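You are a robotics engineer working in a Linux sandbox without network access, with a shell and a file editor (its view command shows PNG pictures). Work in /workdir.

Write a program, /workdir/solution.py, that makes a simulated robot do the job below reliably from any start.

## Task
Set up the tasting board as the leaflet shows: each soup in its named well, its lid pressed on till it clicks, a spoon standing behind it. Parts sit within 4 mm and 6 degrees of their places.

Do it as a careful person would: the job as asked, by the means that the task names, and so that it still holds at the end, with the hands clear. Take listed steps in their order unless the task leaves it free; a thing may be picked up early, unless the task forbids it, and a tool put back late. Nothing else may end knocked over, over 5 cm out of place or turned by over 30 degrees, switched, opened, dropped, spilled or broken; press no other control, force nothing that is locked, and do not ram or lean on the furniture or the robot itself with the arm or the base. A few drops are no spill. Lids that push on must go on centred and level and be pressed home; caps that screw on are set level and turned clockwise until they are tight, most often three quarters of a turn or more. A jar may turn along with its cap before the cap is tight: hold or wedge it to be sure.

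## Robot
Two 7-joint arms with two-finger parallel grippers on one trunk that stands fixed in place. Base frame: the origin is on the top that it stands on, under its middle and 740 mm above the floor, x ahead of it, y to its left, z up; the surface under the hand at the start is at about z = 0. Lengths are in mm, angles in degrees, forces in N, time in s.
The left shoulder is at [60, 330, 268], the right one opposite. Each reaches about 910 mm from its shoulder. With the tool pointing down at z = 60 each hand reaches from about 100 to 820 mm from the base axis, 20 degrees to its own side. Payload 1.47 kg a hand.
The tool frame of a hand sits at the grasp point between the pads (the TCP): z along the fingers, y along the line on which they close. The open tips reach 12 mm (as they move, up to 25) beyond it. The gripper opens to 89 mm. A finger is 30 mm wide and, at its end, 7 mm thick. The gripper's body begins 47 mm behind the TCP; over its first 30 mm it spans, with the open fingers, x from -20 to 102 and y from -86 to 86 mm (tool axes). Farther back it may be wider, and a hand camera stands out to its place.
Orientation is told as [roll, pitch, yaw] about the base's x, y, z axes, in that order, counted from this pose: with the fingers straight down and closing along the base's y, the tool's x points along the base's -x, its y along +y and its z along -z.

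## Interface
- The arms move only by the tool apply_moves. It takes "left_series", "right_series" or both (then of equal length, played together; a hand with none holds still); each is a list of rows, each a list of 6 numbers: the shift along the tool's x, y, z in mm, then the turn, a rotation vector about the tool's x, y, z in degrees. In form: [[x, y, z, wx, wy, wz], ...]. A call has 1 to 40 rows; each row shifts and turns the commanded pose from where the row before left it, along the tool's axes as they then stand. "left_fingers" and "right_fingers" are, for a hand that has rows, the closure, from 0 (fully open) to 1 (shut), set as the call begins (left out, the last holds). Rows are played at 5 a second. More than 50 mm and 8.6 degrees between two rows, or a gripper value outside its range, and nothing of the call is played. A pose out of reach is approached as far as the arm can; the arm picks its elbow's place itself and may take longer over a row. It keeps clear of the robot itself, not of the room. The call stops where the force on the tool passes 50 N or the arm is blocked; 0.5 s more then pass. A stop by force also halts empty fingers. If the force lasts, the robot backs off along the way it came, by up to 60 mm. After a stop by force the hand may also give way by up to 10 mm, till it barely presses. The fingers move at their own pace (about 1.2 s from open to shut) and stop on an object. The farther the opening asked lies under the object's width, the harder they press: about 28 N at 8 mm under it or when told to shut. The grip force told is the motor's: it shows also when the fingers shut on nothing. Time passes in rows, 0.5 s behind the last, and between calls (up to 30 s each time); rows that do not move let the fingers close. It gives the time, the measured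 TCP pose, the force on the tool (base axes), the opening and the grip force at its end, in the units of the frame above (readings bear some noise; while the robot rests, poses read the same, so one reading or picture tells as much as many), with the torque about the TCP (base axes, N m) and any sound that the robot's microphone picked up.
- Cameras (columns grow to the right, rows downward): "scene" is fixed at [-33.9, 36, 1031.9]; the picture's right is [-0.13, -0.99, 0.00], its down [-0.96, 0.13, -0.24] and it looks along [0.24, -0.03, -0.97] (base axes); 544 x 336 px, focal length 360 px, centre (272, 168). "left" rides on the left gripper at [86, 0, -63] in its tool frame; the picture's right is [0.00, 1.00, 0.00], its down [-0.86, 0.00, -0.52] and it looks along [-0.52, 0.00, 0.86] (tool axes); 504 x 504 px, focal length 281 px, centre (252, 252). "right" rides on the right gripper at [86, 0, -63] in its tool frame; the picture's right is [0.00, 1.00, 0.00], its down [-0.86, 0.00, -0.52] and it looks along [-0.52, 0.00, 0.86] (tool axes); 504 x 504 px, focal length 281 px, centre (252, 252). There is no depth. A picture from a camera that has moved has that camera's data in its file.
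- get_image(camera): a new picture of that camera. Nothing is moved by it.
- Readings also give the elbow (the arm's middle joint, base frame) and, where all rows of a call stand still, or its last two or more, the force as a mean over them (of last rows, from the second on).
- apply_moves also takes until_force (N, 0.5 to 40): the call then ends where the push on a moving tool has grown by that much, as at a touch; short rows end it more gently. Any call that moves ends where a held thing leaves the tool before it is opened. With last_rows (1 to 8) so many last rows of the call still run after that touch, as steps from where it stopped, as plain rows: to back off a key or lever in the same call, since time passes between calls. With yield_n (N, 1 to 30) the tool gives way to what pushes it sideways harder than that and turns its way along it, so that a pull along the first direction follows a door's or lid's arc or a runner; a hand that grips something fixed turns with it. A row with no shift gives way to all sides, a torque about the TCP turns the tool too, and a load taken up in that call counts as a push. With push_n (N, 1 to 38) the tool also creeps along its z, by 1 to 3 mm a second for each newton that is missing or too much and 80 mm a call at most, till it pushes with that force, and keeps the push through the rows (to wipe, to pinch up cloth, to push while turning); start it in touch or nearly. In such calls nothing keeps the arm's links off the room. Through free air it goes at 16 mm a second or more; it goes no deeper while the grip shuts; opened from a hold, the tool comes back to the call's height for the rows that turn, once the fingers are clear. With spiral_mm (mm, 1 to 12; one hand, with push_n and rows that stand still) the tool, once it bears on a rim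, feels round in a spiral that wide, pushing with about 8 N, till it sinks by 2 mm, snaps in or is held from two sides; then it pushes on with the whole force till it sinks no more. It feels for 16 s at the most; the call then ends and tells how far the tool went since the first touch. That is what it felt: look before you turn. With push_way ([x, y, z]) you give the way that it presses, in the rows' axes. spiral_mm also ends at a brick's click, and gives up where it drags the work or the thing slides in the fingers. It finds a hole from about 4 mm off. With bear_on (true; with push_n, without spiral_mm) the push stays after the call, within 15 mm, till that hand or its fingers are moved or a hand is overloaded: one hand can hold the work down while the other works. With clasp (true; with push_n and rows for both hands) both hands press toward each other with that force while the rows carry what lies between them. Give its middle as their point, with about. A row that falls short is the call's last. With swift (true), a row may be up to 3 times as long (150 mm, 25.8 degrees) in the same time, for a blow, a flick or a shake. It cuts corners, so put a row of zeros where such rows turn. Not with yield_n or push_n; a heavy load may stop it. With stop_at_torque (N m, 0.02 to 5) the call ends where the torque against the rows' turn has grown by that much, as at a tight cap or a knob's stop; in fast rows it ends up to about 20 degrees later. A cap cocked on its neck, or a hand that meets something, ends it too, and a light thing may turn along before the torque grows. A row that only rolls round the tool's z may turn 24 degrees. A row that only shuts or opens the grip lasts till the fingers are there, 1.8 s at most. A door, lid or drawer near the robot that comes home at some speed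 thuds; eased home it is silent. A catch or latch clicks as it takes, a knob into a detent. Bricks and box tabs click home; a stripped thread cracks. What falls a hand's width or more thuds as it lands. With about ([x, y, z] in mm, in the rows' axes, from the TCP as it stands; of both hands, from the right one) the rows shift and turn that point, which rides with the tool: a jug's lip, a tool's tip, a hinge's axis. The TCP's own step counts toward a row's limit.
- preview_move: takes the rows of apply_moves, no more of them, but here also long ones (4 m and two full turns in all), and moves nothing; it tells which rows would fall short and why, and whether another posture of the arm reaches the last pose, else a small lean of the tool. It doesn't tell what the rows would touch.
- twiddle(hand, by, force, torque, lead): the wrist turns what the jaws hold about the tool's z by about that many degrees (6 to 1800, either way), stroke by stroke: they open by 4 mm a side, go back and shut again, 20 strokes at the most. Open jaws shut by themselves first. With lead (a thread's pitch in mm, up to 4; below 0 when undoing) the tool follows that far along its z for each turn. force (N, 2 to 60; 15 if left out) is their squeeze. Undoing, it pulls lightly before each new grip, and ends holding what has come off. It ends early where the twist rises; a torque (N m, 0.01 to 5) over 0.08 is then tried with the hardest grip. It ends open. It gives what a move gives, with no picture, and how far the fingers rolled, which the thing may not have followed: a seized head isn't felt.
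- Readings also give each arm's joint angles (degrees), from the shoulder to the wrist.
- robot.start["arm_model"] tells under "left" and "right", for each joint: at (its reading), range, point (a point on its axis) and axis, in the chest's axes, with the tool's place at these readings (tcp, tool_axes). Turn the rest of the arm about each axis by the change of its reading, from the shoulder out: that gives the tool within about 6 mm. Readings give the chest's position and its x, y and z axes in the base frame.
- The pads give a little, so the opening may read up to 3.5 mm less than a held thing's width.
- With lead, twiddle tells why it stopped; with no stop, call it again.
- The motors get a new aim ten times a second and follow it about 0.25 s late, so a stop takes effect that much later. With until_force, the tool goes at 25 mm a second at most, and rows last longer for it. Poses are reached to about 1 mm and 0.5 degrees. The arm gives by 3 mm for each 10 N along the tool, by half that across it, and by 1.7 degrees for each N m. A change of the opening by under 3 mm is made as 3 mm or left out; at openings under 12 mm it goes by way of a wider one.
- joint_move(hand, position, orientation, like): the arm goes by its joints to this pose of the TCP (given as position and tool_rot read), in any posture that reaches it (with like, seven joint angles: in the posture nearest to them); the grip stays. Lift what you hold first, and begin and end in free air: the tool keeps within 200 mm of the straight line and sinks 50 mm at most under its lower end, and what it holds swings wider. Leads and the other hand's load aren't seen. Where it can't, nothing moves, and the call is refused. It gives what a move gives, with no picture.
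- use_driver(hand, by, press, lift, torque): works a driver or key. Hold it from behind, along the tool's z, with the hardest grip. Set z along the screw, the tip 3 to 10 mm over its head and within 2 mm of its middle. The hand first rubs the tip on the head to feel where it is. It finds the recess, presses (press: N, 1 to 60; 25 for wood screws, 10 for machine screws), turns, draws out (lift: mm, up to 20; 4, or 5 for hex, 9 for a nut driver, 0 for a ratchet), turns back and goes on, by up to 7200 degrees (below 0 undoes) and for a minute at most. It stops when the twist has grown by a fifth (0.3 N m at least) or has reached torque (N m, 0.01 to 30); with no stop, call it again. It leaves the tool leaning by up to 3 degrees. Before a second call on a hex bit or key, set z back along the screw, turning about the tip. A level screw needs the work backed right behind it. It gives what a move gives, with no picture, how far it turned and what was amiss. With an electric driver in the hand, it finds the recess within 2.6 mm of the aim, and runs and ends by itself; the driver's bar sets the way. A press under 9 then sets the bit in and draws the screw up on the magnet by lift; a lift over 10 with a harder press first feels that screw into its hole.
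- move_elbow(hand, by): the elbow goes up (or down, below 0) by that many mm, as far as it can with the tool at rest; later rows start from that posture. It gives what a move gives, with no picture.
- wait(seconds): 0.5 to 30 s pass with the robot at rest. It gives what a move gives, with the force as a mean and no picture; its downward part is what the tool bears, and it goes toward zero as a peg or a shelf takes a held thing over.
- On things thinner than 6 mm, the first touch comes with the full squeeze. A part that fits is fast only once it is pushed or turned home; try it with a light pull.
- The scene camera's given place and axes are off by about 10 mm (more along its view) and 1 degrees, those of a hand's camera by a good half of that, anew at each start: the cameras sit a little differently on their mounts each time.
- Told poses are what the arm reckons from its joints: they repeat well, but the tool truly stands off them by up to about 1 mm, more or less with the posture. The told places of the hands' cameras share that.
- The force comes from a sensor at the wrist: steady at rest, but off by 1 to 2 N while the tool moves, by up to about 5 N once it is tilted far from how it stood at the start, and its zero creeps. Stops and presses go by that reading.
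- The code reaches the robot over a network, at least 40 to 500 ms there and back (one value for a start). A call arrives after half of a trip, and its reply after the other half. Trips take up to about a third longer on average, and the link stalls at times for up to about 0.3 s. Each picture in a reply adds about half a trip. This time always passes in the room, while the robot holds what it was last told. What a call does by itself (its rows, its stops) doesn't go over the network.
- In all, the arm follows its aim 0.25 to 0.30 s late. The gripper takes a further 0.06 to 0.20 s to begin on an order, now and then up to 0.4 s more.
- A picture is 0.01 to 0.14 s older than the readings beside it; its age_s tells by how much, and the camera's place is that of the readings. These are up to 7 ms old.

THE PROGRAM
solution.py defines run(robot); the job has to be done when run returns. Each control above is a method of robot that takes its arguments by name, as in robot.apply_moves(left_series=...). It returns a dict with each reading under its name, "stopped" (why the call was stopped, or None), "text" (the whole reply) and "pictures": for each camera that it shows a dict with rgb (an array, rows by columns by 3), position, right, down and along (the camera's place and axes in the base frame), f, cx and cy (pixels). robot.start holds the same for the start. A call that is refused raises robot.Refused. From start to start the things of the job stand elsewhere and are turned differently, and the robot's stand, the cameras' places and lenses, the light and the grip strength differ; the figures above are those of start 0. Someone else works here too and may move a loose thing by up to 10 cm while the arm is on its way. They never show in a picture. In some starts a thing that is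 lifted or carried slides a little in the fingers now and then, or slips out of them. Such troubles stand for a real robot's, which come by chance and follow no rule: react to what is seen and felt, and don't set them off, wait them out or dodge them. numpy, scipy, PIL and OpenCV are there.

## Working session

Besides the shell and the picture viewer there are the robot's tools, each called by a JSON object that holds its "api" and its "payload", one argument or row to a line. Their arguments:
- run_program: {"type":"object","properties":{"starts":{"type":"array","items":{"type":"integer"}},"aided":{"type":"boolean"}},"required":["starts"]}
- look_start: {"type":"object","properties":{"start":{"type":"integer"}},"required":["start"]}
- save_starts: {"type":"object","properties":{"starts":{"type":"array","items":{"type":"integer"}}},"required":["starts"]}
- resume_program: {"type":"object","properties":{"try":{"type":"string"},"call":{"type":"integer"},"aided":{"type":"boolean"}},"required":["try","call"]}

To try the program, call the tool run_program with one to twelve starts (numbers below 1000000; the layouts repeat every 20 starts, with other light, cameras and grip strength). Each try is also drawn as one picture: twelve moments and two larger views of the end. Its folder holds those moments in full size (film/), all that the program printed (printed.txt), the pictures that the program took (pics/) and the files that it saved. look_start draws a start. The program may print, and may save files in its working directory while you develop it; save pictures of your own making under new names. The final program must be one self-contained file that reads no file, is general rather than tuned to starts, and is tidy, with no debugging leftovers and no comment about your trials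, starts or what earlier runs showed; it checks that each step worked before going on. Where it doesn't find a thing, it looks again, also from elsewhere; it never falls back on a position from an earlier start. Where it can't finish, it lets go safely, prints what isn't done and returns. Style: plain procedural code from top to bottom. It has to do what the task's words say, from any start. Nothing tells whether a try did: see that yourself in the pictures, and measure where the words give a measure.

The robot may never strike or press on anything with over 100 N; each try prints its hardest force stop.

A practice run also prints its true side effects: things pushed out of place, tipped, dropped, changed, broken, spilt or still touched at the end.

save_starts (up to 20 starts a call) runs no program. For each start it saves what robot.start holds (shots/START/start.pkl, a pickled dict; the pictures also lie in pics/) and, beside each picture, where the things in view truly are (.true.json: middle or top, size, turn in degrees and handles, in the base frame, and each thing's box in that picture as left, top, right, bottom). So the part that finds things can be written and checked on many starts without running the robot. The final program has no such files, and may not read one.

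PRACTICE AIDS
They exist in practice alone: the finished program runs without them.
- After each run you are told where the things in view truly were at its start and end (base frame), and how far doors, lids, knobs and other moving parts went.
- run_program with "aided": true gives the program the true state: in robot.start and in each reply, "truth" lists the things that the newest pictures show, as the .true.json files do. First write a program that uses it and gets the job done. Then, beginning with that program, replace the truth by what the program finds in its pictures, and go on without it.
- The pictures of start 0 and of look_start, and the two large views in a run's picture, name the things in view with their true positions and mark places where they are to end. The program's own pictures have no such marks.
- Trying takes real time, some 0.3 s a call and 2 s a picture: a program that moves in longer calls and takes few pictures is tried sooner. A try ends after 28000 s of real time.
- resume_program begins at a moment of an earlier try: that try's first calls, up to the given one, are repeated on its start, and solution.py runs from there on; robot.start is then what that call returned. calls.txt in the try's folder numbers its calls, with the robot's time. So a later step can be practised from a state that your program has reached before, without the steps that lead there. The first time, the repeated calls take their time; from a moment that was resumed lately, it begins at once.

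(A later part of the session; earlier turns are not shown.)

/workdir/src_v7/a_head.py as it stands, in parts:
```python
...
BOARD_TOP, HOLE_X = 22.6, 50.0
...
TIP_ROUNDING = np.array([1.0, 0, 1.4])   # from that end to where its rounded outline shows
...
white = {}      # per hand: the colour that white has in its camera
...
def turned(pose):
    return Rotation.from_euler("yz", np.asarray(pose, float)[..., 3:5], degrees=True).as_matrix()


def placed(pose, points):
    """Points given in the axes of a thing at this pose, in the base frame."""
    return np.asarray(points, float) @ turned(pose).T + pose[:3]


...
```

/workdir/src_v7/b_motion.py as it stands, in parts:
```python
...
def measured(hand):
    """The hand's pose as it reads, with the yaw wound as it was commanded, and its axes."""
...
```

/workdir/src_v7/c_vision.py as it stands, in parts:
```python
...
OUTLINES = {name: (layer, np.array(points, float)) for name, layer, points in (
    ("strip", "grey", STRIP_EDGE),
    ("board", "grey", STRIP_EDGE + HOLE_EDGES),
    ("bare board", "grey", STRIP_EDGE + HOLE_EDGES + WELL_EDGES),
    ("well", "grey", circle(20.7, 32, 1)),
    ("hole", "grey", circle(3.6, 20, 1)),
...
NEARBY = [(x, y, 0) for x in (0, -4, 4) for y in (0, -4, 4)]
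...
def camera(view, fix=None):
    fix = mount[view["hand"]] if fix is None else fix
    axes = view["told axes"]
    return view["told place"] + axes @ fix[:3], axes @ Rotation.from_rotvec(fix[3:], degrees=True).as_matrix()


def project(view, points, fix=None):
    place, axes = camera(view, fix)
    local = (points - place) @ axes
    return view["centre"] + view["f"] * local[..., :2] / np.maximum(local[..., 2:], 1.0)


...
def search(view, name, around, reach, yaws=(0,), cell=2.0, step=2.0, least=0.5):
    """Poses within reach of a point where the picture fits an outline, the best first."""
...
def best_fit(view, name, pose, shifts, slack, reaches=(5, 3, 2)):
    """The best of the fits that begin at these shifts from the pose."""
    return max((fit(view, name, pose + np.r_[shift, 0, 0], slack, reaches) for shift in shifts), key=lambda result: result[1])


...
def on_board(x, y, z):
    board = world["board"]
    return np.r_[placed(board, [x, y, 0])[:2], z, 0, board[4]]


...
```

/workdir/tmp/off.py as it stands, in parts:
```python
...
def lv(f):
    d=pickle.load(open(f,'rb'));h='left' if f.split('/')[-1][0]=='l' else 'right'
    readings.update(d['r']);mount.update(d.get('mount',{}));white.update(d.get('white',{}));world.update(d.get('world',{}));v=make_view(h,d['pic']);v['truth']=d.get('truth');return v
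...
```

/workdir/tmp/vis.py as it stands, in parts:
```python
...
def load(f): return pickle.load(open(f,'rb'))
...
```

```bash
cd /workdir && cat tmp/chk.sh; sh tmp/chk.sh 049 2>&1 | cut -c1-220
```

```text
#!/bin/sh
# chk.sh runprefix : recoveries and final spoon stances
for d in /workdir/runs/$1*; do
  echo "-- $(basename $d): $(grep -E '^== (hunt|lift_fallen|put_aside)|STUCK|BOARD|passed its|leant|-> None' $d/log.txt | sed 's/.*passed its.*/FORCE/; s/.*leant on something, up to \([0-9]*\).*/LEANT\1/; s/== //; s/ *# sight \([a-z]*\).*/unseen-\1/; s/ *# BOARD.*/BOARD/' | cut -c1-70 | uniq -c | sed 's/^ *1 //; s/^ *//' | tr '\n' ';' | cut -c1-600)"
  echo "     stances $(grep -c '# stance' $d/log.txt): $(grep '# stance' $d/log.txt | tail -4 | sed "s/.*\['//; s/'\]//" | tr '\n' ' ')"
done
-- 049_start52: unseen-lid;hunt lid -120;BOARD;
     stances 4: T2 Y1[-1.0, 2.0] T0 Y0[-1.0, 0.0] T0 Y0[-1.0, 0.0] T2 Y0[-2.0, -1.0] 
-- 049_start55: unseen-cup;hunt spoon 40;BOARD;lift_fallen spoon 40;put_aside left;hunt spoon 40;BOARD;lift_fallen spoon 40;put_aside left;hunt spoon 40;BOARD;lift_fallen spoon 40;put_aside right;hunt spoon 40;BOARD;lift
     stances 12: T9 Y45[4.0, 4.0] T9 Y45[4.0, 4.0] T9 Y45[4.0, 4.0] T9 Y45[4.0, 4.0] 
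-- 049_start56: hunt cup 120;BOARD;put_aside right;hunt cup 120;BOARD;
     stances 32: T0 Y0[-1.0, 0.0] T3 Y1[0.0, 3.0] T2 Y0[0.0, -1.0] T0 Y0[0.0, 0.0] 
-- 049_start57: 
     stances 4: T0 Y1[-1.0, 0.0] T0 Y0[0.0, 0.0] T0 Y1[-1.0, 0.0] T0 Y1[0.0, 0.0] 
-- 049_start58: hunt cup -120;BOARD;lift_fallen cup -120;hunt cup -120;BOARD;lift_fallen cup -120;put_aside right;hunt cup -120;BOARD;
     stances 13: T0 Y-1[-1.0, 0.0] T0 Y2[-1.0, 0.0] T0 Y3[0.0, 0.0] T0 Y1[-1.0, 1.0] 
-- 049_start59: 
     stances 13: T0 Y0[-1.0, 0.0] T0 Y0[-1.0, 0.0] T0 Y1[-1.0, 1.0] T0 Y0[-1.0, 0.0] 
-- 049_start60: 
     stances 13: T0 Y0[-1.0, 0.0] T0 Y0[-1.0, 0.0] T0 Y0[0.0, 1.0] T0 Y1[-1.0, 0.0] 
-- 049_start61: 
     stances 10: T0 Y0[-1.0, 0.0] T3 Y0[-1.0, -2.0] T0 Y0[-1.0, 0.0] T0 Y0[-1.0, 1.0] 
-- 049_start62: hunt lid -120;BOARD;hunt lid -120;BOARD;
     stances 12: T0 Y-2[-2.0, 0.0] T0 Y0[-1.0, 0.0] T0 Y0[0.0, -1.0] T0 Y0[-1.0, -1.0] 
-- 049_start63: hunt cup 120;BOARD;lift_fallen cup 120;put_aside left;hunt cup 120;BOARD;hunt spoon -40;BOARD;lift_fallen spoon -40;hunt spoon -40;BOARD;lift_fallen spoon -40;put_aside right;hunt spoon -40;BOARD;lift_fal
     stances 27: T0 Y1[-1.0, 0.0] T0 Y0[0.0, -1.0] T0 Y1[-1.0, 0.0] T0 Y-3[0.0, 0.0] 
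```

```bash
cd /workdir && grep -n "==\|stance\|located\|TRUE\|fallen grip\|leant\|blocked\|STUCK\|slid\|left the\|heard" runs/049_start55/log.txt | cut -c1-170 | awk -F: '$1>330' | head -150
```

```text
335:== serve spoon 40
336:== fetch spoon 40
347:== deliver right spoon 40
349:253 r apply  [418.0, -16.9, 120.2] [0.2, 0.0, -90.3] F [0.4, 0.4, 0.4] w 0.0 q [25, 10, 17, 125, -4, 46, -46] t 377.9 ['stopped in row 29 (right hand): the held thing
352:== hunt spoon 40
364:   # located [430.7   2.8  25.7  91.  159.6] 1.04
373:   # located [430.6   3.2  25.1  91.1 159.8] 1.01
374:   # TRUE [(array([0.4, 0.8, 0.9]), 89)]
375:== lift_fallen spoon 40
378:   # fallen grip left [460.5  -7.8  40.8  10.  159.8] -81.14
386:== put_aside left
393:== hunt spoon 40
405:   # located [ 433.7  295.1    3.5   93.5 -122.9] 1.02
414:   # located [ 434.   295.4    2.9   92.7 -123. ] 1.01
415:   # TRUE [(array([-0. , -0.4,  0.1]), 90)]
416:== lift_fallen spoon 40
420:   # fallen grip left [435.7 297.9  25.    0.  237. ] -92.68
429:== put_aside left
430:322 l apply  [414.9, 360.9, 114.3] [-0.1, -2.6, -115.1] F [-0.7, -0.1, 0.7] w 0.0 q [-65, -19, 59, 147, 26, 48, 39] t 515.0 ['heard: thud', 'stopped in row 13 (left h
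434:== hunt spoon 40
446:   # located [ 405.9  369.4    1.9   91.  -115.4] 1.02
455:   # located [ 406.3  369.1    2.4   91.2 -115.3] 1.01
456:   # TRUE [(array([-0.3, -0.1,  0.6]), 90)]
457:== lift_fallen spoon 40
460:   # fallen grip right [ 400.3  356.5   22.2   70.  -115.3] -21.18
470:== deliver right spoon 40
487:== put_aside right
493:== hunt spoon 40
505:   # located [ 258.8    7.6   28.9  134.  -112.8] 0.46
514:   # located [228.6  15.3   2.   91.8 -56.3] 1.0
515:   # TRUE [(array([-0.6,  1.7,  1. ]), 90)]
516:== lift_fallen spoon 40
519:   # fallen grip left [227.   17.8  24.8   0.  123.7] 91.85
528:== put_aside left
535:== hunt spoon 40
547:   # located [205.5  78.8   3.   92.1 -89.8] 1.05
556:   # located [205.5  79.1   2.1  92.2 -89.6] 1.04
557:   # TRUE [(array([-0.5, -0.1,  0.9]), 90)]
558:== lift_fallen spoon 40
561:   # fallen grip right [205.6  68.8  24.6  60.  -89.6] -32.18
571:== deliver right spoon 40
576:== set_spoon right 40
620:== serve spoon -40
621:== fetch spoon -40
632:== deliver right spoon -40
637:== set_spoon right -40
652:== serve spoon -120
653:== fetch spoon -120
664:== deliver right spoon -120
669:== set_spoon right -120
674:== put_aside right
680:== hunt spoon -120
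692:   # located [ 430.3  -59.7   21.9   88.6 -102.5] 0.21
701:   # located [194.2 -95.9   2.7  89.6   3.3] 1.02
710:   # located [194.7 -95.9   3.8  90.1   3.3] 1.01
711:   # TRUE [(array([-0.7,  1.9, -0.8]), 90)]
712:== lift_fallen spoon -120
713:   # fallen grip right [204.8 -95.3  25.5  60.    3.3] -30.05
724:== hunt spoon -120
736:   # located [194.9 -95.8   3.4  91.3   3.6] 1.03
745:   # located [195.1 -95.6   3.2  90.6   3.9] 1.0
746:   # TRUE [(array([-1.1,  1.6, -0.2]), 90)]
747:== lift_fallen spoon -120
748:   # fallen grip right [ 192.1  -95.8   25.     0.  -176.1] 90.62
757:== put_aside right
765:== hunt spoon -120
777:   # located [ 308.7 -482.2    3.4   90.1 -150.4] 1.02
786:   # located [ 309.  -481.9    3.8   89.6 -150.6] 1.0
787:   # TRUE [(array([ 0. ,  1.9, -0.8]), 90)]
788:== lift_fallen spoon -120
790:   # fallen grip right [ 311.6 -480.4   25.     0.  -150.6] -89.57
799:== put_aside right
800:627 r apply  [310.4, -491.3, 163.2] [0.0, 0.2, -150.4] F [0.2, 0.9, -0.3] w 0.0 q [37, -64, -60, 151, -52, 81, -18] t 1063.4 ['stopped in row 5 (right hand): the held
804:== hunt spoon -120
816:   # located [ 255.3 -410.6    1.3   91.8 -140. ] 1.04
825:   # located [ 255.3 -410.5    2.7   91.4 -139.4] 1.0
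826:   # TRUE [(array([-0.3,  1.5,  0.3]), 90)]
827:== lift_fallen spoon -120
828:   # fallen grip right [ 247.5 -417.2   25.2   60.  -139.4] -31.42
839:== deliver right spoon -120
844:== set_spoon right -120
857:== put_aside right
863:== hunt spoon -120
875:   # located [418.  -57.1  43.8  69.8  87.2] 0.24
884:   # located [199.8  -5.4   1.5  92.3  54.4] 1.03
893:   # located [199.9  -5.1   1.7  92.1  54.3] 1.01
894:   # TRUE [(array([0.1, 1.1, 1.3]), 90)]
895:== lift_fallen spoon -120
896:   # fallen grip right [ 198.1   -7.5   24.6    0.  -125.7] 92.1
905:== put_aside right
914:== hunt spoon -120
926:   # located [ 310.7 -475.3    1.9   92.6   88.1] 1.02
935:   # located [ 310.6 -475.1    2.    92.5   88. ] 1.0
936:   # TRUE [(array([-0.6,  1.1,  1. ]), 90)]
937:== lift_fallen spoon -120
939:   # fallen grip right [ 310.5 -478.1   24.9    0.  -272. ] -92.47
948:== put_aside right
955:== hunt spoon -120
967:   # located [ 203.3  115.3    1.5   90.6 -107.3] 1.03
976:   # located [ 203.3  115.3    1.1   90.7 -107.1] 1.02
977:   # TRUE [(array([-0.3,  1.7,  1.9]), 90)]
978:== lift_fallen spoon -120
979:   # fallen grip right [ 199.2  101.9   20.9   70.  -107.1] -20.72
989:== deliver right spoon -120
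994:== set_spoon right -120
1009:== straighten spoon 120
1012:   # stance [-6.1  6.2] 7.19 ['T10 Y8[-5.0, 5.0]']
1021:   # stance [1.  0.1] 6.78 ['T0 Y7[0.0, 0.0]']
1032:   # stance [ 0.3 -1.2] -0.12 ['T0 Y1[0.0, 0.0]']
1033:== straighten spoon 40
1036:   # stance [6.9 5.2] 45.74 ['T9 Y45[4.0, 4.0]']
1046:   # stance [7.3 5.1] 44.84 ['T9 Y45[4.0, 4.0]']
1055:   # stance [6.8 5.1] 45.4 ['T9 Y45[4.0, 4.0]']
1064:   # stance [7.1 5.3] 45.32 ['T9 Y45[4.0, 4.0]']
1074:   # stance [7.3 5.1] 45.34 ['T9 Y45[4.0, 4.0]']
1083:   # stance [7.1 4.8] 45.15 ['T9 Y45[4.0, 4.0]']
1093:   # stance [7.  5.2] 46.08 ['T9 Y45[4.0, 4.0]']
1102:   # stance [7.3 4.9] 45.04 ['T9 Y45[4.0, 4.0]']
1112:   # stance [6.7 5. ] 45.71 ['T9 Y45[4.0, 4.0]']
1136:    return "no room for the elbow" if strain(hand, way) == BLOCKED else move(robot, hand, way, step, width)
```

```bash
cd /workdir && sed -n '1033,1066p' runs/049_start55/log.txt | cut -c1-260; echo; sed -n '470,492p' runs/049_start55/log.txt | cut -c1-260
```

```text
== straighten spoon 40
825 r apply {'right_fingers': 0.59} [419.4, 62.0, 150.1] [-0.2, -0.2, 89.7] F [0.5, 0.5, -0.4] w 36.0 q [30, 54, 41, 59, 147, -77, -24] t 1444.7 
826 r PIC spoon d[-0.4, 0.0, -95.1] z[9.0, 100.0] yaw-89.0 tilt0
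   # stance [6.9 5.2] 45.74 ['T9 Y45[4.0, 4.0]']
827 r apply {'right_fingers': 0.59} [416.3, -2.5, 150.3] [0.4, 13.0, -90.6] F [0.9, 0.5, -0.3] w 36.0 q [-6, 88, 108, 100, 94, -95, -175] t 1451.2 ['right hand out of reach, approached as far as the arm can: row 27 (row 27: joint 6, 7 at its end (1 is at the s
828 r apply {'until_force': 3} [416.5, -4.4, 148.9] [0.5, 12.9, -90.6] F [0.8, 0.4, -0.4] w 36.0 q [-7, 88, 108, 100, 94, -94, -175] t 1452.0 ['right hand out of reach, approached as far as the arm can: row 1 (row 1: joint 6, 7 at its end (1 is at the shoulder
829 r apply {'right_fingers': 1.0} [415.6, -3.8, 148.9] [-0.2, 12.7, -90.8] F [0.6, 0.3, -0.3] w 0.0 q [-6, 88, 108, 99, 95, -95, -176] t 1453.3 
830 r apply  [416.2, -4.3, 149.7] [-0.3, 12.6, -136.8] F [0.8, 0.4, -0.4] w 0.0 q [-8, 63, 90, 104, 107, -76, -127] t 1456.2 
831 r apply {'right_fingers': 0.9} [416.2, -4.3, 149.6] [-0.3, 12.6, -136.8] F [0.5, 0.4, -0.4] w 9.9 q [-8, 63, 90, 104, 107, -76, -127] t 1458.2 
832 r apply {'right_fingers': 0.71} [416.2, -4.3, 149.6] [-0.3, 12.6, -136.8] F [0.7, 0.6, -0.4] w 26.1 q [-8, 63, 90, 104, 107, -76, -127] t 1459.2 
833 r apply  [416.2, -4.5, 150.6] [-0.3, 12.6, -136.7] F [0.5, 0.4, -0.4] w 26.1 q [-8, 63, 90, 104, 107, -76, -127] t 1460.1 
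834 r apply {'right_fingers': 0.59} [418.9, 61.9, 150.7] [0.6, 0.1, 89.3] F [0.8, 0.4, -0.3] w 36.0 q [24, 61, 62, 60, 130, -84, -16] t 1464.7 
835 r PIC spoon d[0.1, 0.1, -95.7] z[9.0, 100.0] yaw-89.0 tilt0
   # stance [7.3 5.1] 44.84 ['T9 Y45[4.0, 4.0]']
836 r apply {'right_fingers': 0.59} [416.3, -1.8, 151.2] [-0.3, 6.3, -92.8] F [0.8, 0.2, -0.4] w 36.0 q [-2, 81, 102, 92, 100, -95, -175] t 1471.0 ['right hand out of reach, approached as far as the arm can: row 26 (row 26: joint 6, 7 at its end (1 is at the s
837 r apply {'until_force': 3} [416.3, -1.8, 150.0] [-0.3, 6.2, -92.3] F [0.8, 0.3, -0.4] w 36.0 q [-2, 81, 101, 92, 100, -95, -176] t 1471.8 ['right hand out of reach, approached as far as the arm can: row 1 (row 1: joint 6, 7 at its end (1 is at the shoulder
838 r apply {'right_fingers': 1.0} [416.2, -1.8, 149.9] [-0.1, 6.6, -92.3] F [0.6, 0.7, -0.2] w 0.0 q [-3, 81, 102, 93, 100, -94, -176] t 1473.2 
839 r apply  [416.1, -1.8, 150.3] [0.0, 6.5, -137.2] F [1.0, 0.5, -0.4] w 0.0 q [-2, 61, 84, 94, 114, -79, -133] t 1475.8 
840 r apply {'right_fingers': 0.9} [416.0, -1.8, 150.3] [0.0, 6.5, -137.2] F [0.9, 0.6, -0.4] w 9.9 q [-2, 61, 84, 94, 114, -79, -133] t 1477.8 
841 r apply {'right_fingers': 0.71} [416.1, -1.8, 150.2] [0.0, 6.5, -137.2] F [0.9, 0.6, -0.4] w 26.1 q [-2, 61, 84, 94, 114, -79, -133] t 1479.0 
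842 r apply {'right_fingers': 0.59} [418.6, 61.0, 150.1] [-0.1, 0.0, 89.3] F [0.6, 0.5, -0.6] w 36.0 q [24, 59, 58, 61, 132, -82, -16] t 1483.7 
843 r PIC spoon d[0.4, 1.0, -95.1] z[9.0, 100.0] yaw-89.0 tilt0
   # stance [6.8 5.1] 45.4 ['T9 Y45[4.0, 4.0]']
844 r apply {'right_fingers': 0.59} [417.4, -2.8, 149.4] [0.1, 13.1, -90.8] F [0.5, 0.5, -0.4] w 36.0 q [-6, 88, 108, 99, 94, -95, -176] t 1490.2 ['right hand out of reach, approached as far as the arm can: row 27 (row 27: joint 6, 7 at its end (1 is at the sh
845 r apply {'until_force': 3} [416.8, -3.9, 150.0] [0.2, 13.0, -90.8] F [0.8, 0.5, -0.4] w 36.0 q [-7, 88, 108, 99, 94, -95, -175] t 1491.1 ['right hand out of reach, approached as far as the arm can: row 1 (row 1: joint 6, 7 at its end (1 is at the shoulder)
846 r apply {'right_fingers': 1.0} [416.8, -3.9, 149.9] [0.1, 13.0, -90.9] F [0.8, 0.5, -0.3] w 0.0 q [-7, 88, 108, 99, 94, -95, -175] t 1492.4 
847 r apply  [417.0, -4.5, 149.2] [0.0, 12.9, -136.2] F [0.7, 0.5, -0.3] w 0.0 q [-8, 63, 91, 104, 106, -76, -127] t 1495.2 
848 r apply {'right_fingers': 0.9} [417.0, -4.5, 149.2] [0.0, 12.9, -136.2] F [0.6, 0.6, -0.5] w 9.9 q [-8, 63, 91, 104, 106, -76, -127] t 1497.5 
849 r apply {'right_fingers': 0.71} [417.0, -4.5, 149.1] [0.0, 12.9, -136.2] F [0.7, 0.4, -0.4] w 26.1 q [-8, 63, 91, 104, 106, -76, -127] t 1498.7 
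850 r apply {'right_fingers': 0.59} [419.0, 60.8, 149.1] [0.1, 0.3, 89.2] F [0.8, 0.4, -0.6] w 36.0 q [23, 61, 62, 61, 129, -83, -15] t 1503.3 
851 r PIC spoon d[0.0, 1.2, -94.1] z[9.0, 100.0] yaw-89.0 tilt0
   # stance [7.1 5.3] 45.32 ['T9 Y45[4.0, 4.0]']
852 r apply {'right_fingers': 0.59} [416.7, -2.9, 148.9] [0.0, 12.8, -90.8] F [0.7, 0.4, -0.3] w 36.0 q [-6, 88, 108, 99, 94, -95, -176] t 1509.8 ['right hand out of reach, approached as far as the arm can: row 27 (row 27: joint 6, 7 at its end (1 is at the sh
853 r apply {'until_force': 3} [416.1, -4.3, 148.9] [0.1, 12.7, -90.8] F [0.4, 0.5, -0.4] w 36.0 q [-6, 88, 108, 99, 94, -95, -175] t 1510.7 ['right hand out of reach, approached as far as the arm can: row 1 (row 1: joint 6, 7 at its end (1 is at the shoulder)

== deliver right spoon 40
358 r apply  [400.9, 368.8, 89.1] [0.1, 22.6, -115.2] F [-0.1, 1.0, -0.2] w 6.1 q [86, 66, -44, 58, 51, 49, -22] t 582.1 
359 r apply  [396.0, -18.1, 105.6] [-0.3, -21.4, -0.7] F [0.3, 0.8, -0.2] w 6.1 q [126, 12, -78, 142, -14, 22, -118] t 588.5 
360 r PIC split d[-28.0, 0.1, -73.6] z[9.0, 54.0] yaw166.0 tilt0 | spoon d[22.0, 0.1, -12.6] z[47.0, 139.0] yaw89.0 tilt2 | lid d[-28.0, 0.1, -48.6] z[48.0, 66.0] yaw77.0 tilt0
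   # mark [0. 0. 0. 0. 0.] 0.0
361 r apply  [396.0, -17.8, 117.2] [-0.3, -21.4, -0.1] F [0.0, 0.7, -0.4] w 6.1 q [134, 10, -87, 142, -16, 24, -118] t 589.5 
362 r apply  [396.4, -17.8, 117.4] [-0.3, -21.4, -0.2] F [0.1, 0.7, -0.6] w 6.1 q [134, 10, -86, 142, -16, 24, -118] t 590.4 
363 r PIC split d[-28.4, -0.2, -85.4] z[9.0, 54.0] yaw166.0 tilt0 | spoon d[21.6, -0.2, -12.4] z[59.0, 151.0] yaw89.0 tilt2 | lid d[-28.4, -0.2, -60.4] z[48.0, 66.0] yaw77.0 tilt0
   # mark [0. 0. 0. 0. 0.] 0.0
364 r apply  [396.3, -17.9, 130.9] [-0.2, -21.4, -0.2] F [0.2, 0.5, -0.6] w 6.1 q [145, 9, -98, 141, -16, 26, -118] t 591.5 
365 r apply  [396.3, -17.9, 130.8] [-0.3, -21.4, -0.2] F [0.0, 0.7, -0.5] w 6.1 q [145, 9, -98, 141, -16, 26, -118] t 592.4 
366 r PIC split d[-28.3, -0.1, -98.8] z[9.0, 54.0] yaw166.0 tilt0 | spoon d[21.7, -0.1, -12.8] z[72.0, 164.0] yaw89.0 tilt2 | lid d[-28.3, -0.1, -73.8] z[48.0, 66.0] yaw77.0 tilt0
   # mark [0. 0. 0. 0. 0.] 0.0
367 r apply  [396.2, -18.0, 111.2] [-0.2, -21.4, -0.1] F [0.1, 0.6, -0.4] w 6.1 q [128, 9, -81, 142, -18, 23, -116] t 594.0 
368 r apply  [396.2, -18.1, 111.2] [-0.3, -21.4, -0.2] F [0.1, 0.6, -0.4] w 6.1 q [128, 9, -81, 142, -18, 23, -116] t 594.8 
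369 r PIC split d[-28.2, 0.1, -79.2] z[9.0, 54.0] yaw166.0 tilt0 | spoon d[21.8, 0.1, -12.2] z[53.0, 144.0] yaw89.0 tilt2 | lid d[-28.2, 0.1, -54.2] z[48.0, 66.0] yaw77.0 tilt0
   # mark [0. 0. 0. 0. 0.] 0.0
== put_aside right
371 r apply  [205.7, 81.0, 114.5] [0.2, -21.5, -109.5] F [0.0, 0.6, -0.3] w 6.1 q [129, 42, -70, 109, 34, 82, -27] t 602.0 
372 r apply {'until_force': 3} [205.8, 81.1, 57.9] [0.1, -21.4, -109.5] F [-0.1, 0.5, 0.7] w 6.1 q [126, 46, -64, 111, 38, 76, -28] t 605.4 ['TOUCH']
373 r apply {'right_fingers': 0.66} [205.8, 81.1, 57.9] [0.1, -21.4, -109.5] F [0.2, 0.6, -0.2] w 29.9 q [126, 46, -64, 111, 38, 76, -28] t 606.9 
374 r apply {'right_fingers': 0.66} [205.8, 81.1, 57.9] [0.1, -21.4, -109.5] F [0.2, 0.3, -0.3] w 29.9 q [126, 46, -64, 111, 38, 76, -28] t 607.7 
375 r apply  [205.8, 81.1, 180.5] [0.1, -21.4, -109.5] F [0.2, 0.7, -0.5] w 29.9 q [132, 36, -75, 105, 28, 89, -24] t 609.8 
```

```bash
cd /workdir && sed -n '571,619p' runs/049_start55/log.txt | cut -c1-230
```

```text
== deliver right spoon 40
443 r apply  [193.1, 69.7, 150.5] [0.2, -32.0, -89.4] F [0.5, 0.8, -0.2] w 6.1 q [50, 23, 30, 102, -16, 90, -4] t 749.3 
444 r apply  [436.6, -2.0, 101.1] [-0.1, -32.2, -140.4] F [0.5, 0.9, 0.3] w 6.1 q [32, 42, 13, 79, -6, 92, 6] t 753.2 
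445 r PIC spoon d[-17.6, -15.0, -9.1] z[46.0, 138.0] yaw-45.0 tilt2
   # mark [ 0.1 -0.6  0.   0.   0. ] 1.0
== set_spoon right 40
446 r apply  [427.7, -3.5, 98.1] [-0.1, -32.2, -140.3] F [0.6, 0.5, 0.0] w 6.1 q [32, 40, 13, 82, -6, 91, 6] t 754.3 
447 r apply {'until_force': 2.5} [428.7, -1.5, 78.5] [-0.1, -32.2, -140.3] F [0.2, 1.0, 1.1] w 6.1 q [32, 42, 13, 82, -6, 89, 6] t 756.3 ['TOUCH']
448 r PIC spoon d[-17.7, -15.5, -9.5] z[23.0, 114.0] yaw-43.0 tilt2
   # tip [-1.7  1.1  3.9] 0.95 hole [10.3  1. ] 1.0
449 r apply  [438.5, -0.5, 82.6] [-0.1, -32.2, -140.4] F [0.1, 0.7, 0.0] w 6.1 q [32, 43, 12, 79, -6, 91, 6] t 758.1 
450 r apply {'until_force': 2.5} [438.9, 0.3, 80.1] [-0.1, -32.2, -140.3] F [0.1, 0.5, -0.1] w 6.1 q [32, 44, 12, 79, -6, 90, 6] t 759.0 
451 r apply {'until_force': 2.5} [439.2, 0.5, 78.7] [-0.1, -32.2, -140.4] F [0.1, 0.6, 0.5] w 6.1 q [32, 44, 12, 79, -6, 90, 6] t 760.1 ['TOUCH']
   # seat [ 0.2  1.   0.2 -0.   0.1]
452 r apply  [438.7, 0.2, 100.8] [-0.1, -32.2, -140.4] F [0.4, 0.8, -0.1] w 6.1 q [32, 42, 12, 78, -6, 93, 6] t 761.0 
453 r apply  [429.7, 0.6, 100.1] [-0.1, -32.2, -140.3] F [0.2, 0.7, -0.2] w 6.1 q [32, 41, 13, 80, -6, 92, 6] t 761.9 
454 r apply {'until_force': 2.5} [430.9, 0.5, 80.5] [-0.1, -32.2, -140.4] F [0.4, 0.8, 0.4] w 6.1 q [32, 42, 13, 81, -6, 90, 6] t 763.5 
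455 r apply {'until_force': 2.5} [430.5, 0.4, 78.7] [-0.1, -32.2, -140.4] F [0.2, 0.7, 0.5] w 6.1 q [32, 43, 13, 81, -6, 89, 6] t 764.8 ['TOUCH']
456 r PIC spoon d[-17.5, -15.4, -9.7] z[23.0, 114.0] yaw-43.0 tilt2
   # tip [-4.5 -0.   3.1] 0.9 hole [13.1  2.8] 1.0
457 r apply  [442.9, 4.5, 82.1] [-0.1, -32.2, -140.4] F [0.1, 0.5, -0.2] w 6.1 q [32, 45, 12, 77, -6, 92, 6] t 767.0 
458 r apply {'until_force': 2.5} [443.4, 3.0, 80.2] [-0.1, -32.2, -140.4] F [0.0, 0.6, 0.0] w 6.1 q [32, 45, 12, 77, -6, 91, 6] t 767.8 
459 r apply {'until_force': 2.5} [443.2, 3.1, 78.5] [-0.1, -32.3, -140.4] F [0.2, 0.8, 0.4] w 6.1 q [32, 45, 12, 77, -6, 91, 6] t 768.9 ['TOUCH']
   # seat [-0.3 -0.1 -0.2 -0.1  0.1]
460 r apply  [443.7, 2.5, 99.8] [-0.1, -32.3, -140.3] F [0.1, 0.6, -0.4] w 6.1 q [32, 44, 12, 76, -6, 94, 6] t 769.7 
461 r apply  [434.1, 3.9, 100.4] [-0.1, -32.2, -140.3] F [0.2, 0.6, -0.2] w 6.1 q [32, 42, 13, 78, -6, 93, 6] t 770.5 
462 r apply {'until_force': 2.5} [435.1, 3.3, 80.1] [-0.1, -32.2, -140.4] F [0.1, 0.9, -0.1] w 6.1 q [32, 44, 12, 79, -6, 90, 6] t 772.1 
463 r apply {'until_force': 2.5} [435.0, 3.7, 78.6] [-0.1, -32.2, -140.3] F [0.2, 0.7, 0.5] w 6.1 q [32, 44, 12, 79, -6, 90, 6] t 773.5 ['TOUCH']
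464 r PIC spoon d[-18.0, -14.7, -9.6] z[23.0, 114.0] yaw-43.0 tilt3
   # tip [ 2.9 -0.5 -1.9] 0.85 hole [ 5.8 -2.8] 1.0
465 r apply  [440.8, 1.7, 82.6] [-0.1, -32.2, -140.3] F [0.2, 0.8, 0.0] w 6.1 q [32, 44, 12, 78, -6, 91, 6] t 775.2 
466 r apply {'until_force': 2.5} [440.6, 0.9, 80.1] [-0.1, -32.2, -140.4] F [0.5, 0.8, 0.1] w 6.1 q [32, 44, 12, 78, -6, 91, 6] t 776.0 
467 r apply {'until_force': 2.5} [440.7, 1.1, 78.2] [-0.1, -32.2, -140.4] F [0.2, 0.7, 0.3] w 6.1 q [32, 44, 12, 78, -6, 90, 6] t 777.1 ['TOUCH']
   # seat [-0.1  0.3 -0.4 -0.   0.1]
468 r apply  [439.9, 0.6, 100.0] [-0.1, -32.3, -140.4] F [0.3, 0.8, -0.8] w 6.1 q [32, 43, 12, 78, -6, 93, 6] t 777.9 
469 r apply  [431.8, 2.3, 100.6] [-0.1, -32.2, -140.3] F [0.2, 0.8, -0.1] w 6.1 q [32, 41, 13, 80, -6, 92, 6] t 778.7 
470 r apply {'until_force': 2.5} [432.4, 0.7, 80.6] [-0.1, -32.2, -140.4] F [0.2, 0.6, 0.2] w 6.1 q [32, 43, 12, 81, -6, 90, 6] t 780.4 
471 r apply {'until_force': 2.5} [432.4, 0.9, 78.4] [-0.1, -32.3, -140.4] F [0.1, 0.8, 0.7] w 6.1 q [32, 43, 12, 81, -6, 90, 6] t 781.7 ['TOUCH']
472 r PIC spoon d[-17.4, -14.9, -9.4] z[23.0, 114.0] yaw-43.0 tilt4
   # tip [ 1.7  0.5 -1.2] 1.0 hole [ 6.9 -1. ] 1.0
473 r apply  [439.1, 0.4, 81.9] [-0.1, -32.3, -140.4] F [0.1, 0.8, 0.1] w 6.1 q [32, 44, 12, 79, -6, 91, 6] t 783.5 
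474 r apply {'until_force': 2.5} [439.4, 0.3, 80.0] [-0.1, -32.2, -140.4] F [0.2, 0.7, -0.1] w 6.1 q [32, 44, 12, 79, -6, 90, 6] t 784.3 
475 r apply {'until_force': 2.5} [438.8, -0.3, 70.5] [-0.1, -32.2, -140.4] F [0.3, 0.7, 0.0] w 6.1 q [32, 44, 12, 79, -6, 89, 6] t 785.3 
476 r apply {'until_force': 2.5} [438.8, -0.5, 64.4] [-0.1, -32.3, -140.4] F [0.2, 0.7, 0.8] w 6.1 q [32, 45, 12, 80, -6, 88, 6] t 787.1 ['TOUCH']
   # seat [ -0.4  -0.3 -14.1  -0.1   0.1]
477 r apply {'right_fingers': 0.9} [438.8, -0.5, 64.4] [-0.1, -32.3, -140.4] F [0.3, 0.8, 0.1] w 8.1 q [32, 45, 12, 80, -6, 88, 6] t 788.9 
478 r apply {'right_fingers': 0.71} [438.8, -0.5, 64.4] [-0.1, -32.3, -140.4] F [0.4, 0.7, 0.2] w 26.1 q [32, 45, 12, 80, -6, 88, 6] t 790.2 
479 r apply  [438.8, -0.5, 120.2] [-0.1, -32.2, -140.3] F [0.2, 0.6, -0.1] w 26.1 q [32, 41, 13, 77, -6, 95, 6] t 791.6 
480 r PIC spoon d[-17.8, -14.5, -65.2] z[9.0, 100.0] yaw-43.0 tilt5
```

```bash
cd /workdir && sed -n '653,679p;712,723p;827,862p' runs/049_start55/log.txt | cut -c1-230
```

```text
== fetch spoon -120
   # choose_grip spoon -> ('right', array([ 452.9, -463.5,    6. ,    0. ,   -2.8]), array([ 452.9, -463.5,   79. ,    0. ,  -92.8]), array([ 416.8, -178.3,   82. ,    0. ,  -90.5])) cpu 0.06
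506 r apply {'right_fingers': 0.66} [453.2, -462.7, 132.9] [-0.2, 0.3, -92.7] F [0.2, 0.9, -0.2] w 29.9 q [6, -3, -24, 136, -1, 46, -105] t 828.6 
507 r PIC spoon d[-0.2, 0.7, -80.9] z[6.0, 97.0] yaw-93.0 tilt0
   # sight spoon -120 -> [ 453.3 -463.5    6.2    0.    -2.8] cpu 0.01
508 r apply  [453.1, -462.7, 113.4] [-0.1, 0.3, -92.7] F [0.3, 0.9, -0.1] w 29.9 q [5, 0, -24, 138, 0, 42, -106] t 830.2 
509 r PIC spoon d[-0.1, 0.7, -61.4] z[6.0, 97.0] yaw-93.0 tilt0
   # sight spoon -120 -> [ 452.8 -463.2    6.1    0.    -2.8] cpu 0.02
510 r apply {'until_force': 4} [452.8, -463.0, 88.4] [-0.1, 0.3, -92.7] F [0.4, 0.8, -0.2] w 29.9 q [5, 3, -24, 139, 2, 38, -108] t 832.2 
511 r apply {'until_force': 4} [453.3, -463.1, 78.7] [-0.1, 0.2, -92.7] F [0.1, 1.0, -0.3] w 29.9 q [5, 5, -24, 139, 4, 36, -109] t 833.4 
512 r apply {'right_fingers': 1.0} [453.3, -463.1, 78.6] [-0.1, 0.3, -92.7] F [0.1, 0.9, -0.2] w 6.1 q [5, 5, -24, 139, 4, 36, -109] t 835.0 
== deliver right spoon -120
514 r apply  [453.5, -463.8, 118.3] [0.0, 0.2, -92.7] F [0.2, 0.9, -0.5] w 6.1 q [5, -1, -24, 138, 0, 43, -106] t 837.5 
515 r apply  [415.7, -176.2, 118.9] [0.1, 0.2, -90.5] F [0.1, 0.5, -0.1] w 3.5 q [22, -6, 1, 143, 0, 42, -66] t 842.3 
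516 r PIC spoon d[-2.7, -12.8, -56.9] z[19.0, 106.0] yaw-87.0 tilt33
   # mark [ 1.3 -1.   0.   0.   0. ] 1.0
== set_spoon right -120
517 r apply  [409.6, -176.6, 119.2] [0.5, 0.4, -90.4] F [1.2, 2.3, 3.1] w 3.5 q [22, -7, 1, 145, 0, 42, -66] t 843.4 
518 r apply {'until_force': 2.5} [408.7, -177.7, 118.5] [0.5, 0.4, -90.4] F [0.3, 1.1, -0.2] w 3.5 q [22, -8, 1, 145, 0, 42, -66] t 844.4 ['TOUCH']
519 r PIC spoon d[-1.7, -13.3, -56.5] z[19.0, 105.0] yaw-88.0 tilt34
   # tip [ 0.8 -0.2 23.3] 0.0 hole [ 8.7 -3.1] 1.0
== put_aside right
521 r apply  [169.1, -38.4, 115.6] [-0.2, 0.0, -110.3] F [0.0, 0.8, -0.4] w 3.5 q [40, -24, 30, 157, 17, 44, -13] t 850.2 
522 r apply {'until_force': 3} [169.5, -38.9, 94.9] [-0.2, 0.1, -110.3] F [0.1, 0.8, -0.3] w 3.5 q [40, -20, 32, 159, 17, 40, -13] t 852.1 ['TOUCH']
523 r apply {'right_fingers': 0.66} [169.5, -38.8, 95.0] [-0.2, 0.1, -110.3] F [0.2, 0.7, -0.1] w 29.9 q [40, -20, 32, 159, 17, 40, -13] t 853.3 
524 r apply {'right_fingers': 0.66} [169.5, -38.8, 95.0] [-0.2, 0.1, -110.3] F [0.1, 0.8, -0.2] w 29.9 q [40, -20, 32, 159, 17, 40, -13] t 854.1 
525 r apply  [169.4, -39.3, 180.6] [-0.2, 0.1, -110.3] F [0.1, 0.7, -0.4] w 29.9 q [41, -32, 26, 152, 16, 59, -14] t 855.7 
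== lift_fallen spoon -120
   # fallen grip right [204.8 -95.3  25.5  60.    3.3] -30.05
553 r apply {'right_fingers': 0.75} [236.8, -95.1, 150.3] [-0.1, 60.0, 3.4] F [0.0, 0.7, -0.5] w 22.0 q [141, -59, -99, 123, -11, 92, -118] t 920.0 
554 r apply {'right_fingers': 0.75} [203.5, -94.9, 95.9] [0.0, 60.2, 3.5] F [0.1, 0.5, -0.4] w 22.0 q [142, -61, -105, 130, -15, 83, -119] t 921.2 
555 r apply  [203.3, -95.4, 56.1] [0.0, 60.1, 3.4] F [0.2, 0.9, -0.1] w 22.0 q [145, -64, -110, 129, -19, 80, -120] t 923.1 
556 r apply {'until_force': 3} [205.5, -95.0, 34.1] [0.0, 60.0, 3.4] F [-0.3, 0.6, -0.3] w 22.0 q [148, -65, -114, 128, -21, 78, -122] t 924.7 
557 r apply {'until_force': 3} [205.3, -94.9, 29.2] [0.0, 59.9, 3.4] F [0.2, 0.8, -0.5] w 22.0 q [148, -66, -115, 128, -22, 77, -122] t 926.3 ['TOUCH']
558 r apply  [205.3, -94.5, 30.1] [0.0, 60.0, 3.4] F [0.1, 0.8, -0.5] w 22.0 q [148, -66, -114, 128, -21, 78, -122] t 927.1 
559 r apply {'right_fingers': 1.0} [204.9, -95.0, 31.0] [0.1, 60.1, 3.5] F [-0.1, 1.0, 1.9] w 0.0 q [148, -66, -114, 128, -21, 78, -122] t 928.6 
560 r apply {'right_fingers': 0.75} [205.1, -95.0, 29.6] [0.1, 60.1, 3.5] F [0.4, 0.8, -0.5] w 22.0 q [148, -66, -114, 128, -21, 78, -122] t 930.2 
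561 r apply {'right_fingers': 0.66} [205.1, -95.0, 29.5] [0.1, 60.1, 3.5] F [0.2, 0.9, -0.3] w 29.9 q [148, -66, -114, 128, -21, 78, -122] t 931.2 
562 r apply  [205.4, -95.4, 180.0] [0.0, 60.0, 3.4] F [0.1, 0.8, -0.6] w 29.9 q [136, -57, -92, 128, -8, 91, -115] t 933.2 
== lift_fallen spoon -120
   # fallen grip right [ 247.5 -417.2   25.2   60.  -139.4] -31.42
650 r apply {'right_fingers': 0.75} [246.8, -416.8, 94.6] [0.0, 60.1, -139.5] F [0.3, 0.6, -0.3] w 21.5 q [-21, -92, -110, 171, -51, 72, -81] t 1109.5 
651 r apply  [247.8, -416.9, 54.6] [0.1, 59.9, -139.4] F [0.1, 0.9, -0.3] w 21.5 q [-18, -90, -120, 169, -59, 68, -84] t 1111.3 
652 r apply {'until_force': 3} [246.4, -417.4, 33.4] [0.1, 59.9, -139.5] F [0.1, 1.1, -0.5] w 21.5 q [-16, -89, -124, 167, -62, 66, -86] t 1113.0 
653 r apply {'until_force': 3} [247.6, -417.8, 25.7] [0.1, 59.9, -139.5] F [0.1, 0.8, 0.4] w 21.5 q [-15, -89, -126, 166, -64, 66, -86] t 1114.8 ['TOUCH']
654 r apply  [247.5, -417.6, 26.8] [0.1, 59.9, -139.4] F [0.3, 0.8, -0.5] w 21.5 q [-15, -89, -125, 166, -64, 66, -86] t 1115.6 
655 r apply {'right_fingers': 1.0} [247.4, -417.5, 26.7] [0.1, 59.9, -139.4] F [0.3, 0.8, -0.4] w 6.1 q [-15, -89, -125, 166, -64, 66, -86] t 1117.1 
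656 r apply  [242.3, -428.8, 46.7] [0.2, 59.8, -139.4] F [0.0, 0.8, -0.7] w 6.1 q [-16, -90, -119, 166, -58, 68, -86] t 1118.7 
657 r apply  [242.6, -428.2, 85.6] [0.2, 59.9, -139.4] F [0.3, 0.8, -0.6] w 6.1 q [-19, -91, -110, 169, -51, 72, -82] t 1120.3 
658 r PREVIEW right hand would fall short: row 3, 4 (row 3: joint 2, 4 at its end (1 is at the shoulder); short by 30.0 mm and 14.0 degrees; another posture of the 
660 r apply  [242.4, -428.0, 140.3] [-0.1, -31.5, -139.3] F [0.2, 0.5, -0.4] w 6.1 q [37, -37, -40, 158, -39, 86, -17] t 1124.3 
== deliver right spoon -120
662 r apply  [242.7, -428.3, 87.1] [-0.1, -31.4, -139.3] F [0.2, 0.8, -0.2] w 6.1 q [38, -28, -46, 162, -42, 72, -15] t 1127.3 
663 r apply  [440.8, -178.9, 101.4] [0.1, -31.5, 179.3] F [0.1, 0.5, -0.4] w 6.1 q [50, 27, -38, 109, 22, 83, 2] t 1132.2 
664 r PIC spoon d[-23.8, -0.1, -12.4] z[43.0, 135.0] yaw-99.0 tilt1
   # mark [ 1.6 -0.8  0.   0.   0. ] 1.0
== set_spoon right -120
665 r apply  [433.7, -179.9, 99.4] [0.1, -31.5, 179.3] F [0.1, 0.6, -0.4] w 6.1 q [51, 26, -38, 111, 22, 82, 2] t 1133.2 
666 r apply {'until_force': 2.5} [433.3, -179.2, 86.7] [0.1, -31.5, 179.4] F [0.2, 0.8, -0.4] w 6.1 q [51, 27, -38, 111, 23, 80, 2] t 1134.9 ['TOUCH']
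667 r PIC spoon d[-24.3, 0.2, -12.7] z[29.0, 120.0] yaw-98.0 tilt1
   # tip [-3.6  1.2 12.9] 0.9 hole [18.9  1.2] 1.0
668 r apply  [452.6, -178.1, 91.3] [0.1, -31.0, 179.3] F [-1.4, 0.4, 1.9] w 6.1 q [49, 30, -37, 107, 23, 82, 1] t 1137.1 
669 r apply {'until_force': 2.5} [452.0, -177.4, 88.7] [0.2, -31.3, 179.3] F [0.2, 0.5, -0.4] w 6.1 q [49, 30, -37, 106, 23, 82, 1] t 1138.4 ['TOUCH']
670 r apply {'until_force': 2.5} [452.7, -178.2, 88.4] [0.2, -31.3, 179.3] F [0.3, 0.7, -0.4] w 6.1 q [48, 30, -37, 106, 23, 82, 1] t 1139.4 ['TOUCH']
   # seat [ 0.6 -0.1  1.7  0.1 -0.1]
671 r apply  [452.1, -177.8, 109.5] [0.2, -31.2, 179.3] F [0.4, 0.7, -0.5] w 6.1 q [49, 28, -37, 106, 22, 84, 2] t 1140.2 
672 r apply  [443.8, -178.0, 109.1] [0.2, -31.2, 179.3] F [0.3, 0.7, -0.4] w 6.1 q [50, 26, -37, 108, 22, 83, 3] t 1141.1 
673 r apply {'until_force': 2.5} [443.1, -178.0, 88.4] [0.2, -31.3, 179.3] F [0.4, 0.8, -0.2] w 6.1 q [49, 28, -36, 109, 23, 81, 2] t 1142.7 
674 r apply {'until_force': 2.5} [443.0, -178.0, 78.4] [0.2, -31.3, 179.3] F [0.3, 0.7, -0.3] w 6.1 q [48, 29, -36, 109, 23, 80, 1] t 1144.5 
== put_aside right
676 r apply  [170.5, -38.3, 115.2] [0.0, -31.6, -110.5] F [0.4, 0.9, 0.0] w 6.1 q [76, 6, -7, 130, 0, 76, -1] t 1151.3 
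677 r apply {'until_force': 3} [169.4, -40.0, 57.9] [0.0, -31.7, -110.5] F [0.3, 0.8, 0.3] w 6.1 q [75, 12, -6, 132, 1, 67, -1] t 1154.7 ['TOUCH']
678 r apply {'right_fingers': 0.66} [169.4, -39.9, 57.8] [0.0, -31.7, -110.5] F [0.3, 0.6, -0.4] w 29.9 q [75, 12, -6, 132, 1, 67, -1] t 1155.9 
679 r apply {'right_fingers': 0.66} [169.4, -39.9, 57.8] [0.0, -31.7, -110.5] F [0.4, 0.8, -0.3] w 29.9 q [75, 12, -6, 132, 1, 67, -1] t 1156.7 
680 r apply  [169.8, -40.0, 180.5] [0.0, -31.4, -110.5] F [0.3, 0.8, -0.3] w 29.9 q [74, -1, -5, 126, 0, 87, 0] t 1158.8 
```

```bash
cd /workdir/tmp && cat > tp.py <<'E'
from off import *
ims=[]
for f,t in (('r448',None),('r456',None),('r464',None),('r472',None)):
    v=lv('/workdir/runs/049_start55/'+f+'.pkl')
    hole=on_board(50,40,BOARD_TOP);c=project(v,hole[:3]).astype(int)
    sl=(slice(c[1]-45,c[1]+45),slice(c[0]-45,c[0]+45))
    ims.append(np.vstack([v['rgb'][sl][::-1,::-1,::-1],np.repeat(v['orange'][sl][::-1,::-1,None]*3,3,2)]).astype(np.uint8))
    print(camera(v)[0]-hole[:3])
cv2.imwrite('a.png',cv2.resize(np.hstack(ims),None,fx=3,fy=3,interpolation=cv2.INTER_CUBIC))
E
python3 tp.py
```

```text
[95.47 87.04 71.7 ]
[97.47 89.24 71.6 ]
[101.67  92.73  71.5 ]
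[99.37 89.94 71.29]
```

View /workdir/tmp/a.png

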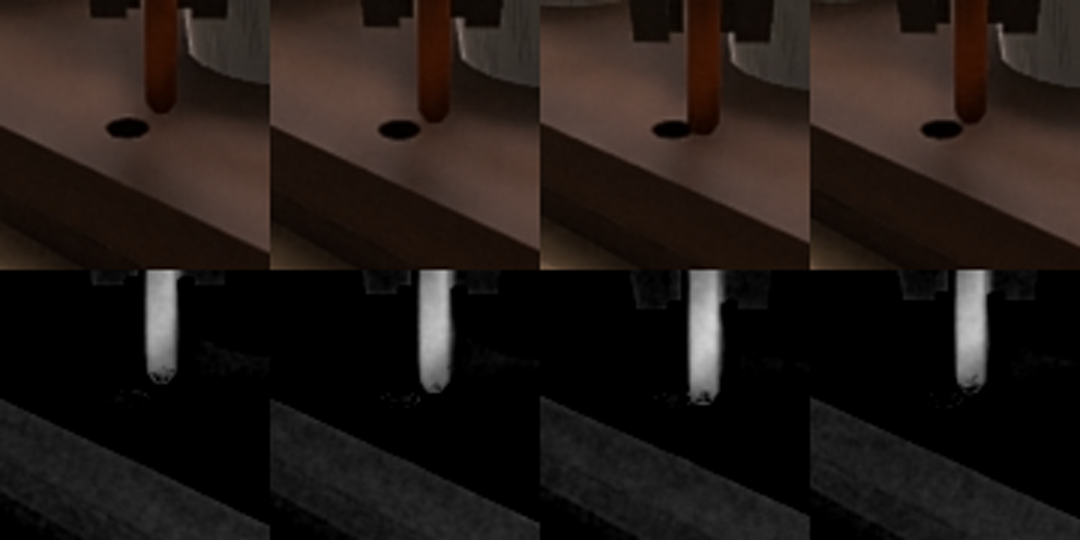

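```bash
cd /workdir/tmp && cat > tp2.py <<'E'
from off import *
import re
cases=[]
for r in sorted(glob.glob('/workdir/runs/03[5-9]_start*')+glob.glob('/workdir/runs/04*_start*')):
    try: L=open(r+'/log.txt').read().split('\n')
    except Exception: continue
    pics=[];on=False
    for i,l in enumerate(L):
        if l.startswith('=='): on=l.startswith('== set_spoon');pics=[];y=int(l.split()[-1]) if on else 0
        if not on: continue
        if '# tip' in l:
            m=re.match(r'(\d+) ([lr]) PIC',L[i-1]);pics.append((f'{r}/{m[2]}{int(m[1]):03d}.pkl',float(l.split('hole')[0].split()[-1])))
        if '# seat' in l and float(re.findall(r'-?\d+\.?\d*',l)[2])<-8 and pics:
            p=eval(re.search(r'\} (\[[^\]]*\])',L[i-1])[1]);cases.append((pics[-1][0],y,np.array(p),len(pics)))
print(len(cases))
res={}
import random;random.seed(1)
sel=[]
for f,y,p,n in cases:
    d=pickle.load(open(f,'rb'))['r'];h='left' if f.split('/')[-1][0]=='l' else 'right'
    if abs(d[h+'_tool_rot'][1])>5 or random.random()<0.25: sel.append((f,y,p,n))
base=OUTLINES['tip'][1].copy()
for f,y,p,n in sel:
    v=lv(f);h=v['hand'];touch,axes=measured(h)
    hole,_=best_fit(v,'hole',on_board(50,y,BOARD_TOP),NEARBY,(3,3,0,0,0))
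    true=hole[:2]-(p[:2]-touch[:2])
    b=cv2.GaussianBlur(v['rgb'],(0,0),0.6)*np.float32(255/white[h])
    v['o2']=np.clip(b[...,0]-1.7*b[...,2],0,80)
    v['o3']=np.clip(80*np.log((b[...,0]+6)/(b[...,2]+6)/1.5),0,80)
    v['o4']=-v['blue']+255
    v['o5']=np.clip(80*np.log((b[...,0]+12)/(b[...,2]+12)/1.4),0,50)
    row=[]
    for lay in ('orange','o2','o3','o4','o5'):
        OUTLINES['tip']=(lay,base)
        t0=np.r_[true+[1,-1],BOARD_TOP+TIP_ROUNDING[2],0,touch[4]]
        t,s=best_fit(v,'tip',t0,NEARBY,(4,3,0,0,0))
        e=(placed(t,-TIP_ROUNDING)[:2]-true)@turned(t0)[:2,:2]
        row+=[*e,s]
    res.setdefault(round(touch[3]/10)*10,[]).append(row)
for k in sorted(res):
    a=np.array(res[k]);print('pitch',k,len(a));print(' mean',a.mean(0));print(' sd  ',a.std(0));print(' max ',np.abs(a-np.median(a,0)).max(0))
E
python3 tp2.py
```

```text
215
pitch -30 9
 mean [-0.21 -0.24  0.89 -0.33 -0.24  0.89 -0.19 -0.13  0.83 -1.21 -0.08  0.59 -0.62 -0.06  0.93]
 sd   [0.84 0.39 0.07 0.77 0.39 0.08 0.93 0.44 0.12 1.   0.37 0.23 0.94 0.42 0.07]
 max  [2.06 0.77 0.1  1.47 0.77 0.1  1.76 0.98 0.2  1.97 1.01 0.65 1.8  0.95 0.1 ]
pitch -20 1
 mean [-0.18  0.59  1.   -0.18  0.59  1.   -0.17  0.59  1.   -0.76  0.31  0.75 -0.61  0.49  0.95]
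 sd   [0. 0. 0. 0. 0. 0. 0. 0. 0. 0. 0. 0. 0. 0. 0.]
 max  [0. 0. 0. 0. 0. 0. 0. 0. 0. 0. 0. 0. 0. 0. 0.]
pitch -10 4
 mean [ 0.45 -0.18  0.96  0.45 -0.18  0.96  0.13 -0.12  0.88 -2.   -1.    0.   -0.42 -0.23  0.7 ]
 sd   [0.19 0.4  0.04 0.19 0.4  0.04 0.24 0.37 0.06 0.   0.   0.   0.31 0.4  0.04]
 max  [0.33 0.84 0.07 0.33 0.84 0.07 0.49 0.52 0.07 0.   0.   0.   0.6  0.75 0.05]
pitch 0 52
 mean [-0.09  0.1   0.98 -0.08  0.1   0.98 -0.06  0.12  0.94  0.45 -0.04  0.71 -0.41  0.14  0.96]
 sd   [0.68 0.4  0.05 0.68 0.4  0.05 0.91 0.42 0.1  1.92 0.57 0.3  0.46 0.4  0.09]
 max  [3.9  1.   0.2  3.9  1.01 0.2  5.7  1.03 0.4  5.79 1.17 0.8  1.34 0.98 0.4 ]
pitch 10 2
 mean [ 0.06 -0.36  1.    0.07 -0.36  1.    0.24 -0.33  0.93  4.43 -0.38  0.67 -0.09 -0.32  1.  ]
 sd   [0.18 0.19 0.   0.17 0.2  0.   0.1  0.28 0.08 0.75 0.28 0.02 0.12 0.19 0.  ]
 max  [0.18 0.19 0.   0.17 0.2  0.   0.1  0.28 0.08 0.75 0.28 0.02 0.12 0.19 0.  ]
pitch 20 4
 mean [-1.08 -1.89  1.   -1.08 -1.89  1.   -0.98 -1.97  0.88 -0.    1.    0.   -1.34 -1.86  0.89]
 sd   [0.46 0.25 0.   0.46 0.25 0.   0.36 0.39 0.07 0.   0.   0.   0.63 0.15 0.04]
 max  [0.72 0.32 0.   0.72 0.32 0.   0.61 0.72 0.15 0.01 0.01 0.   0.92 0.27 0.06]
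```

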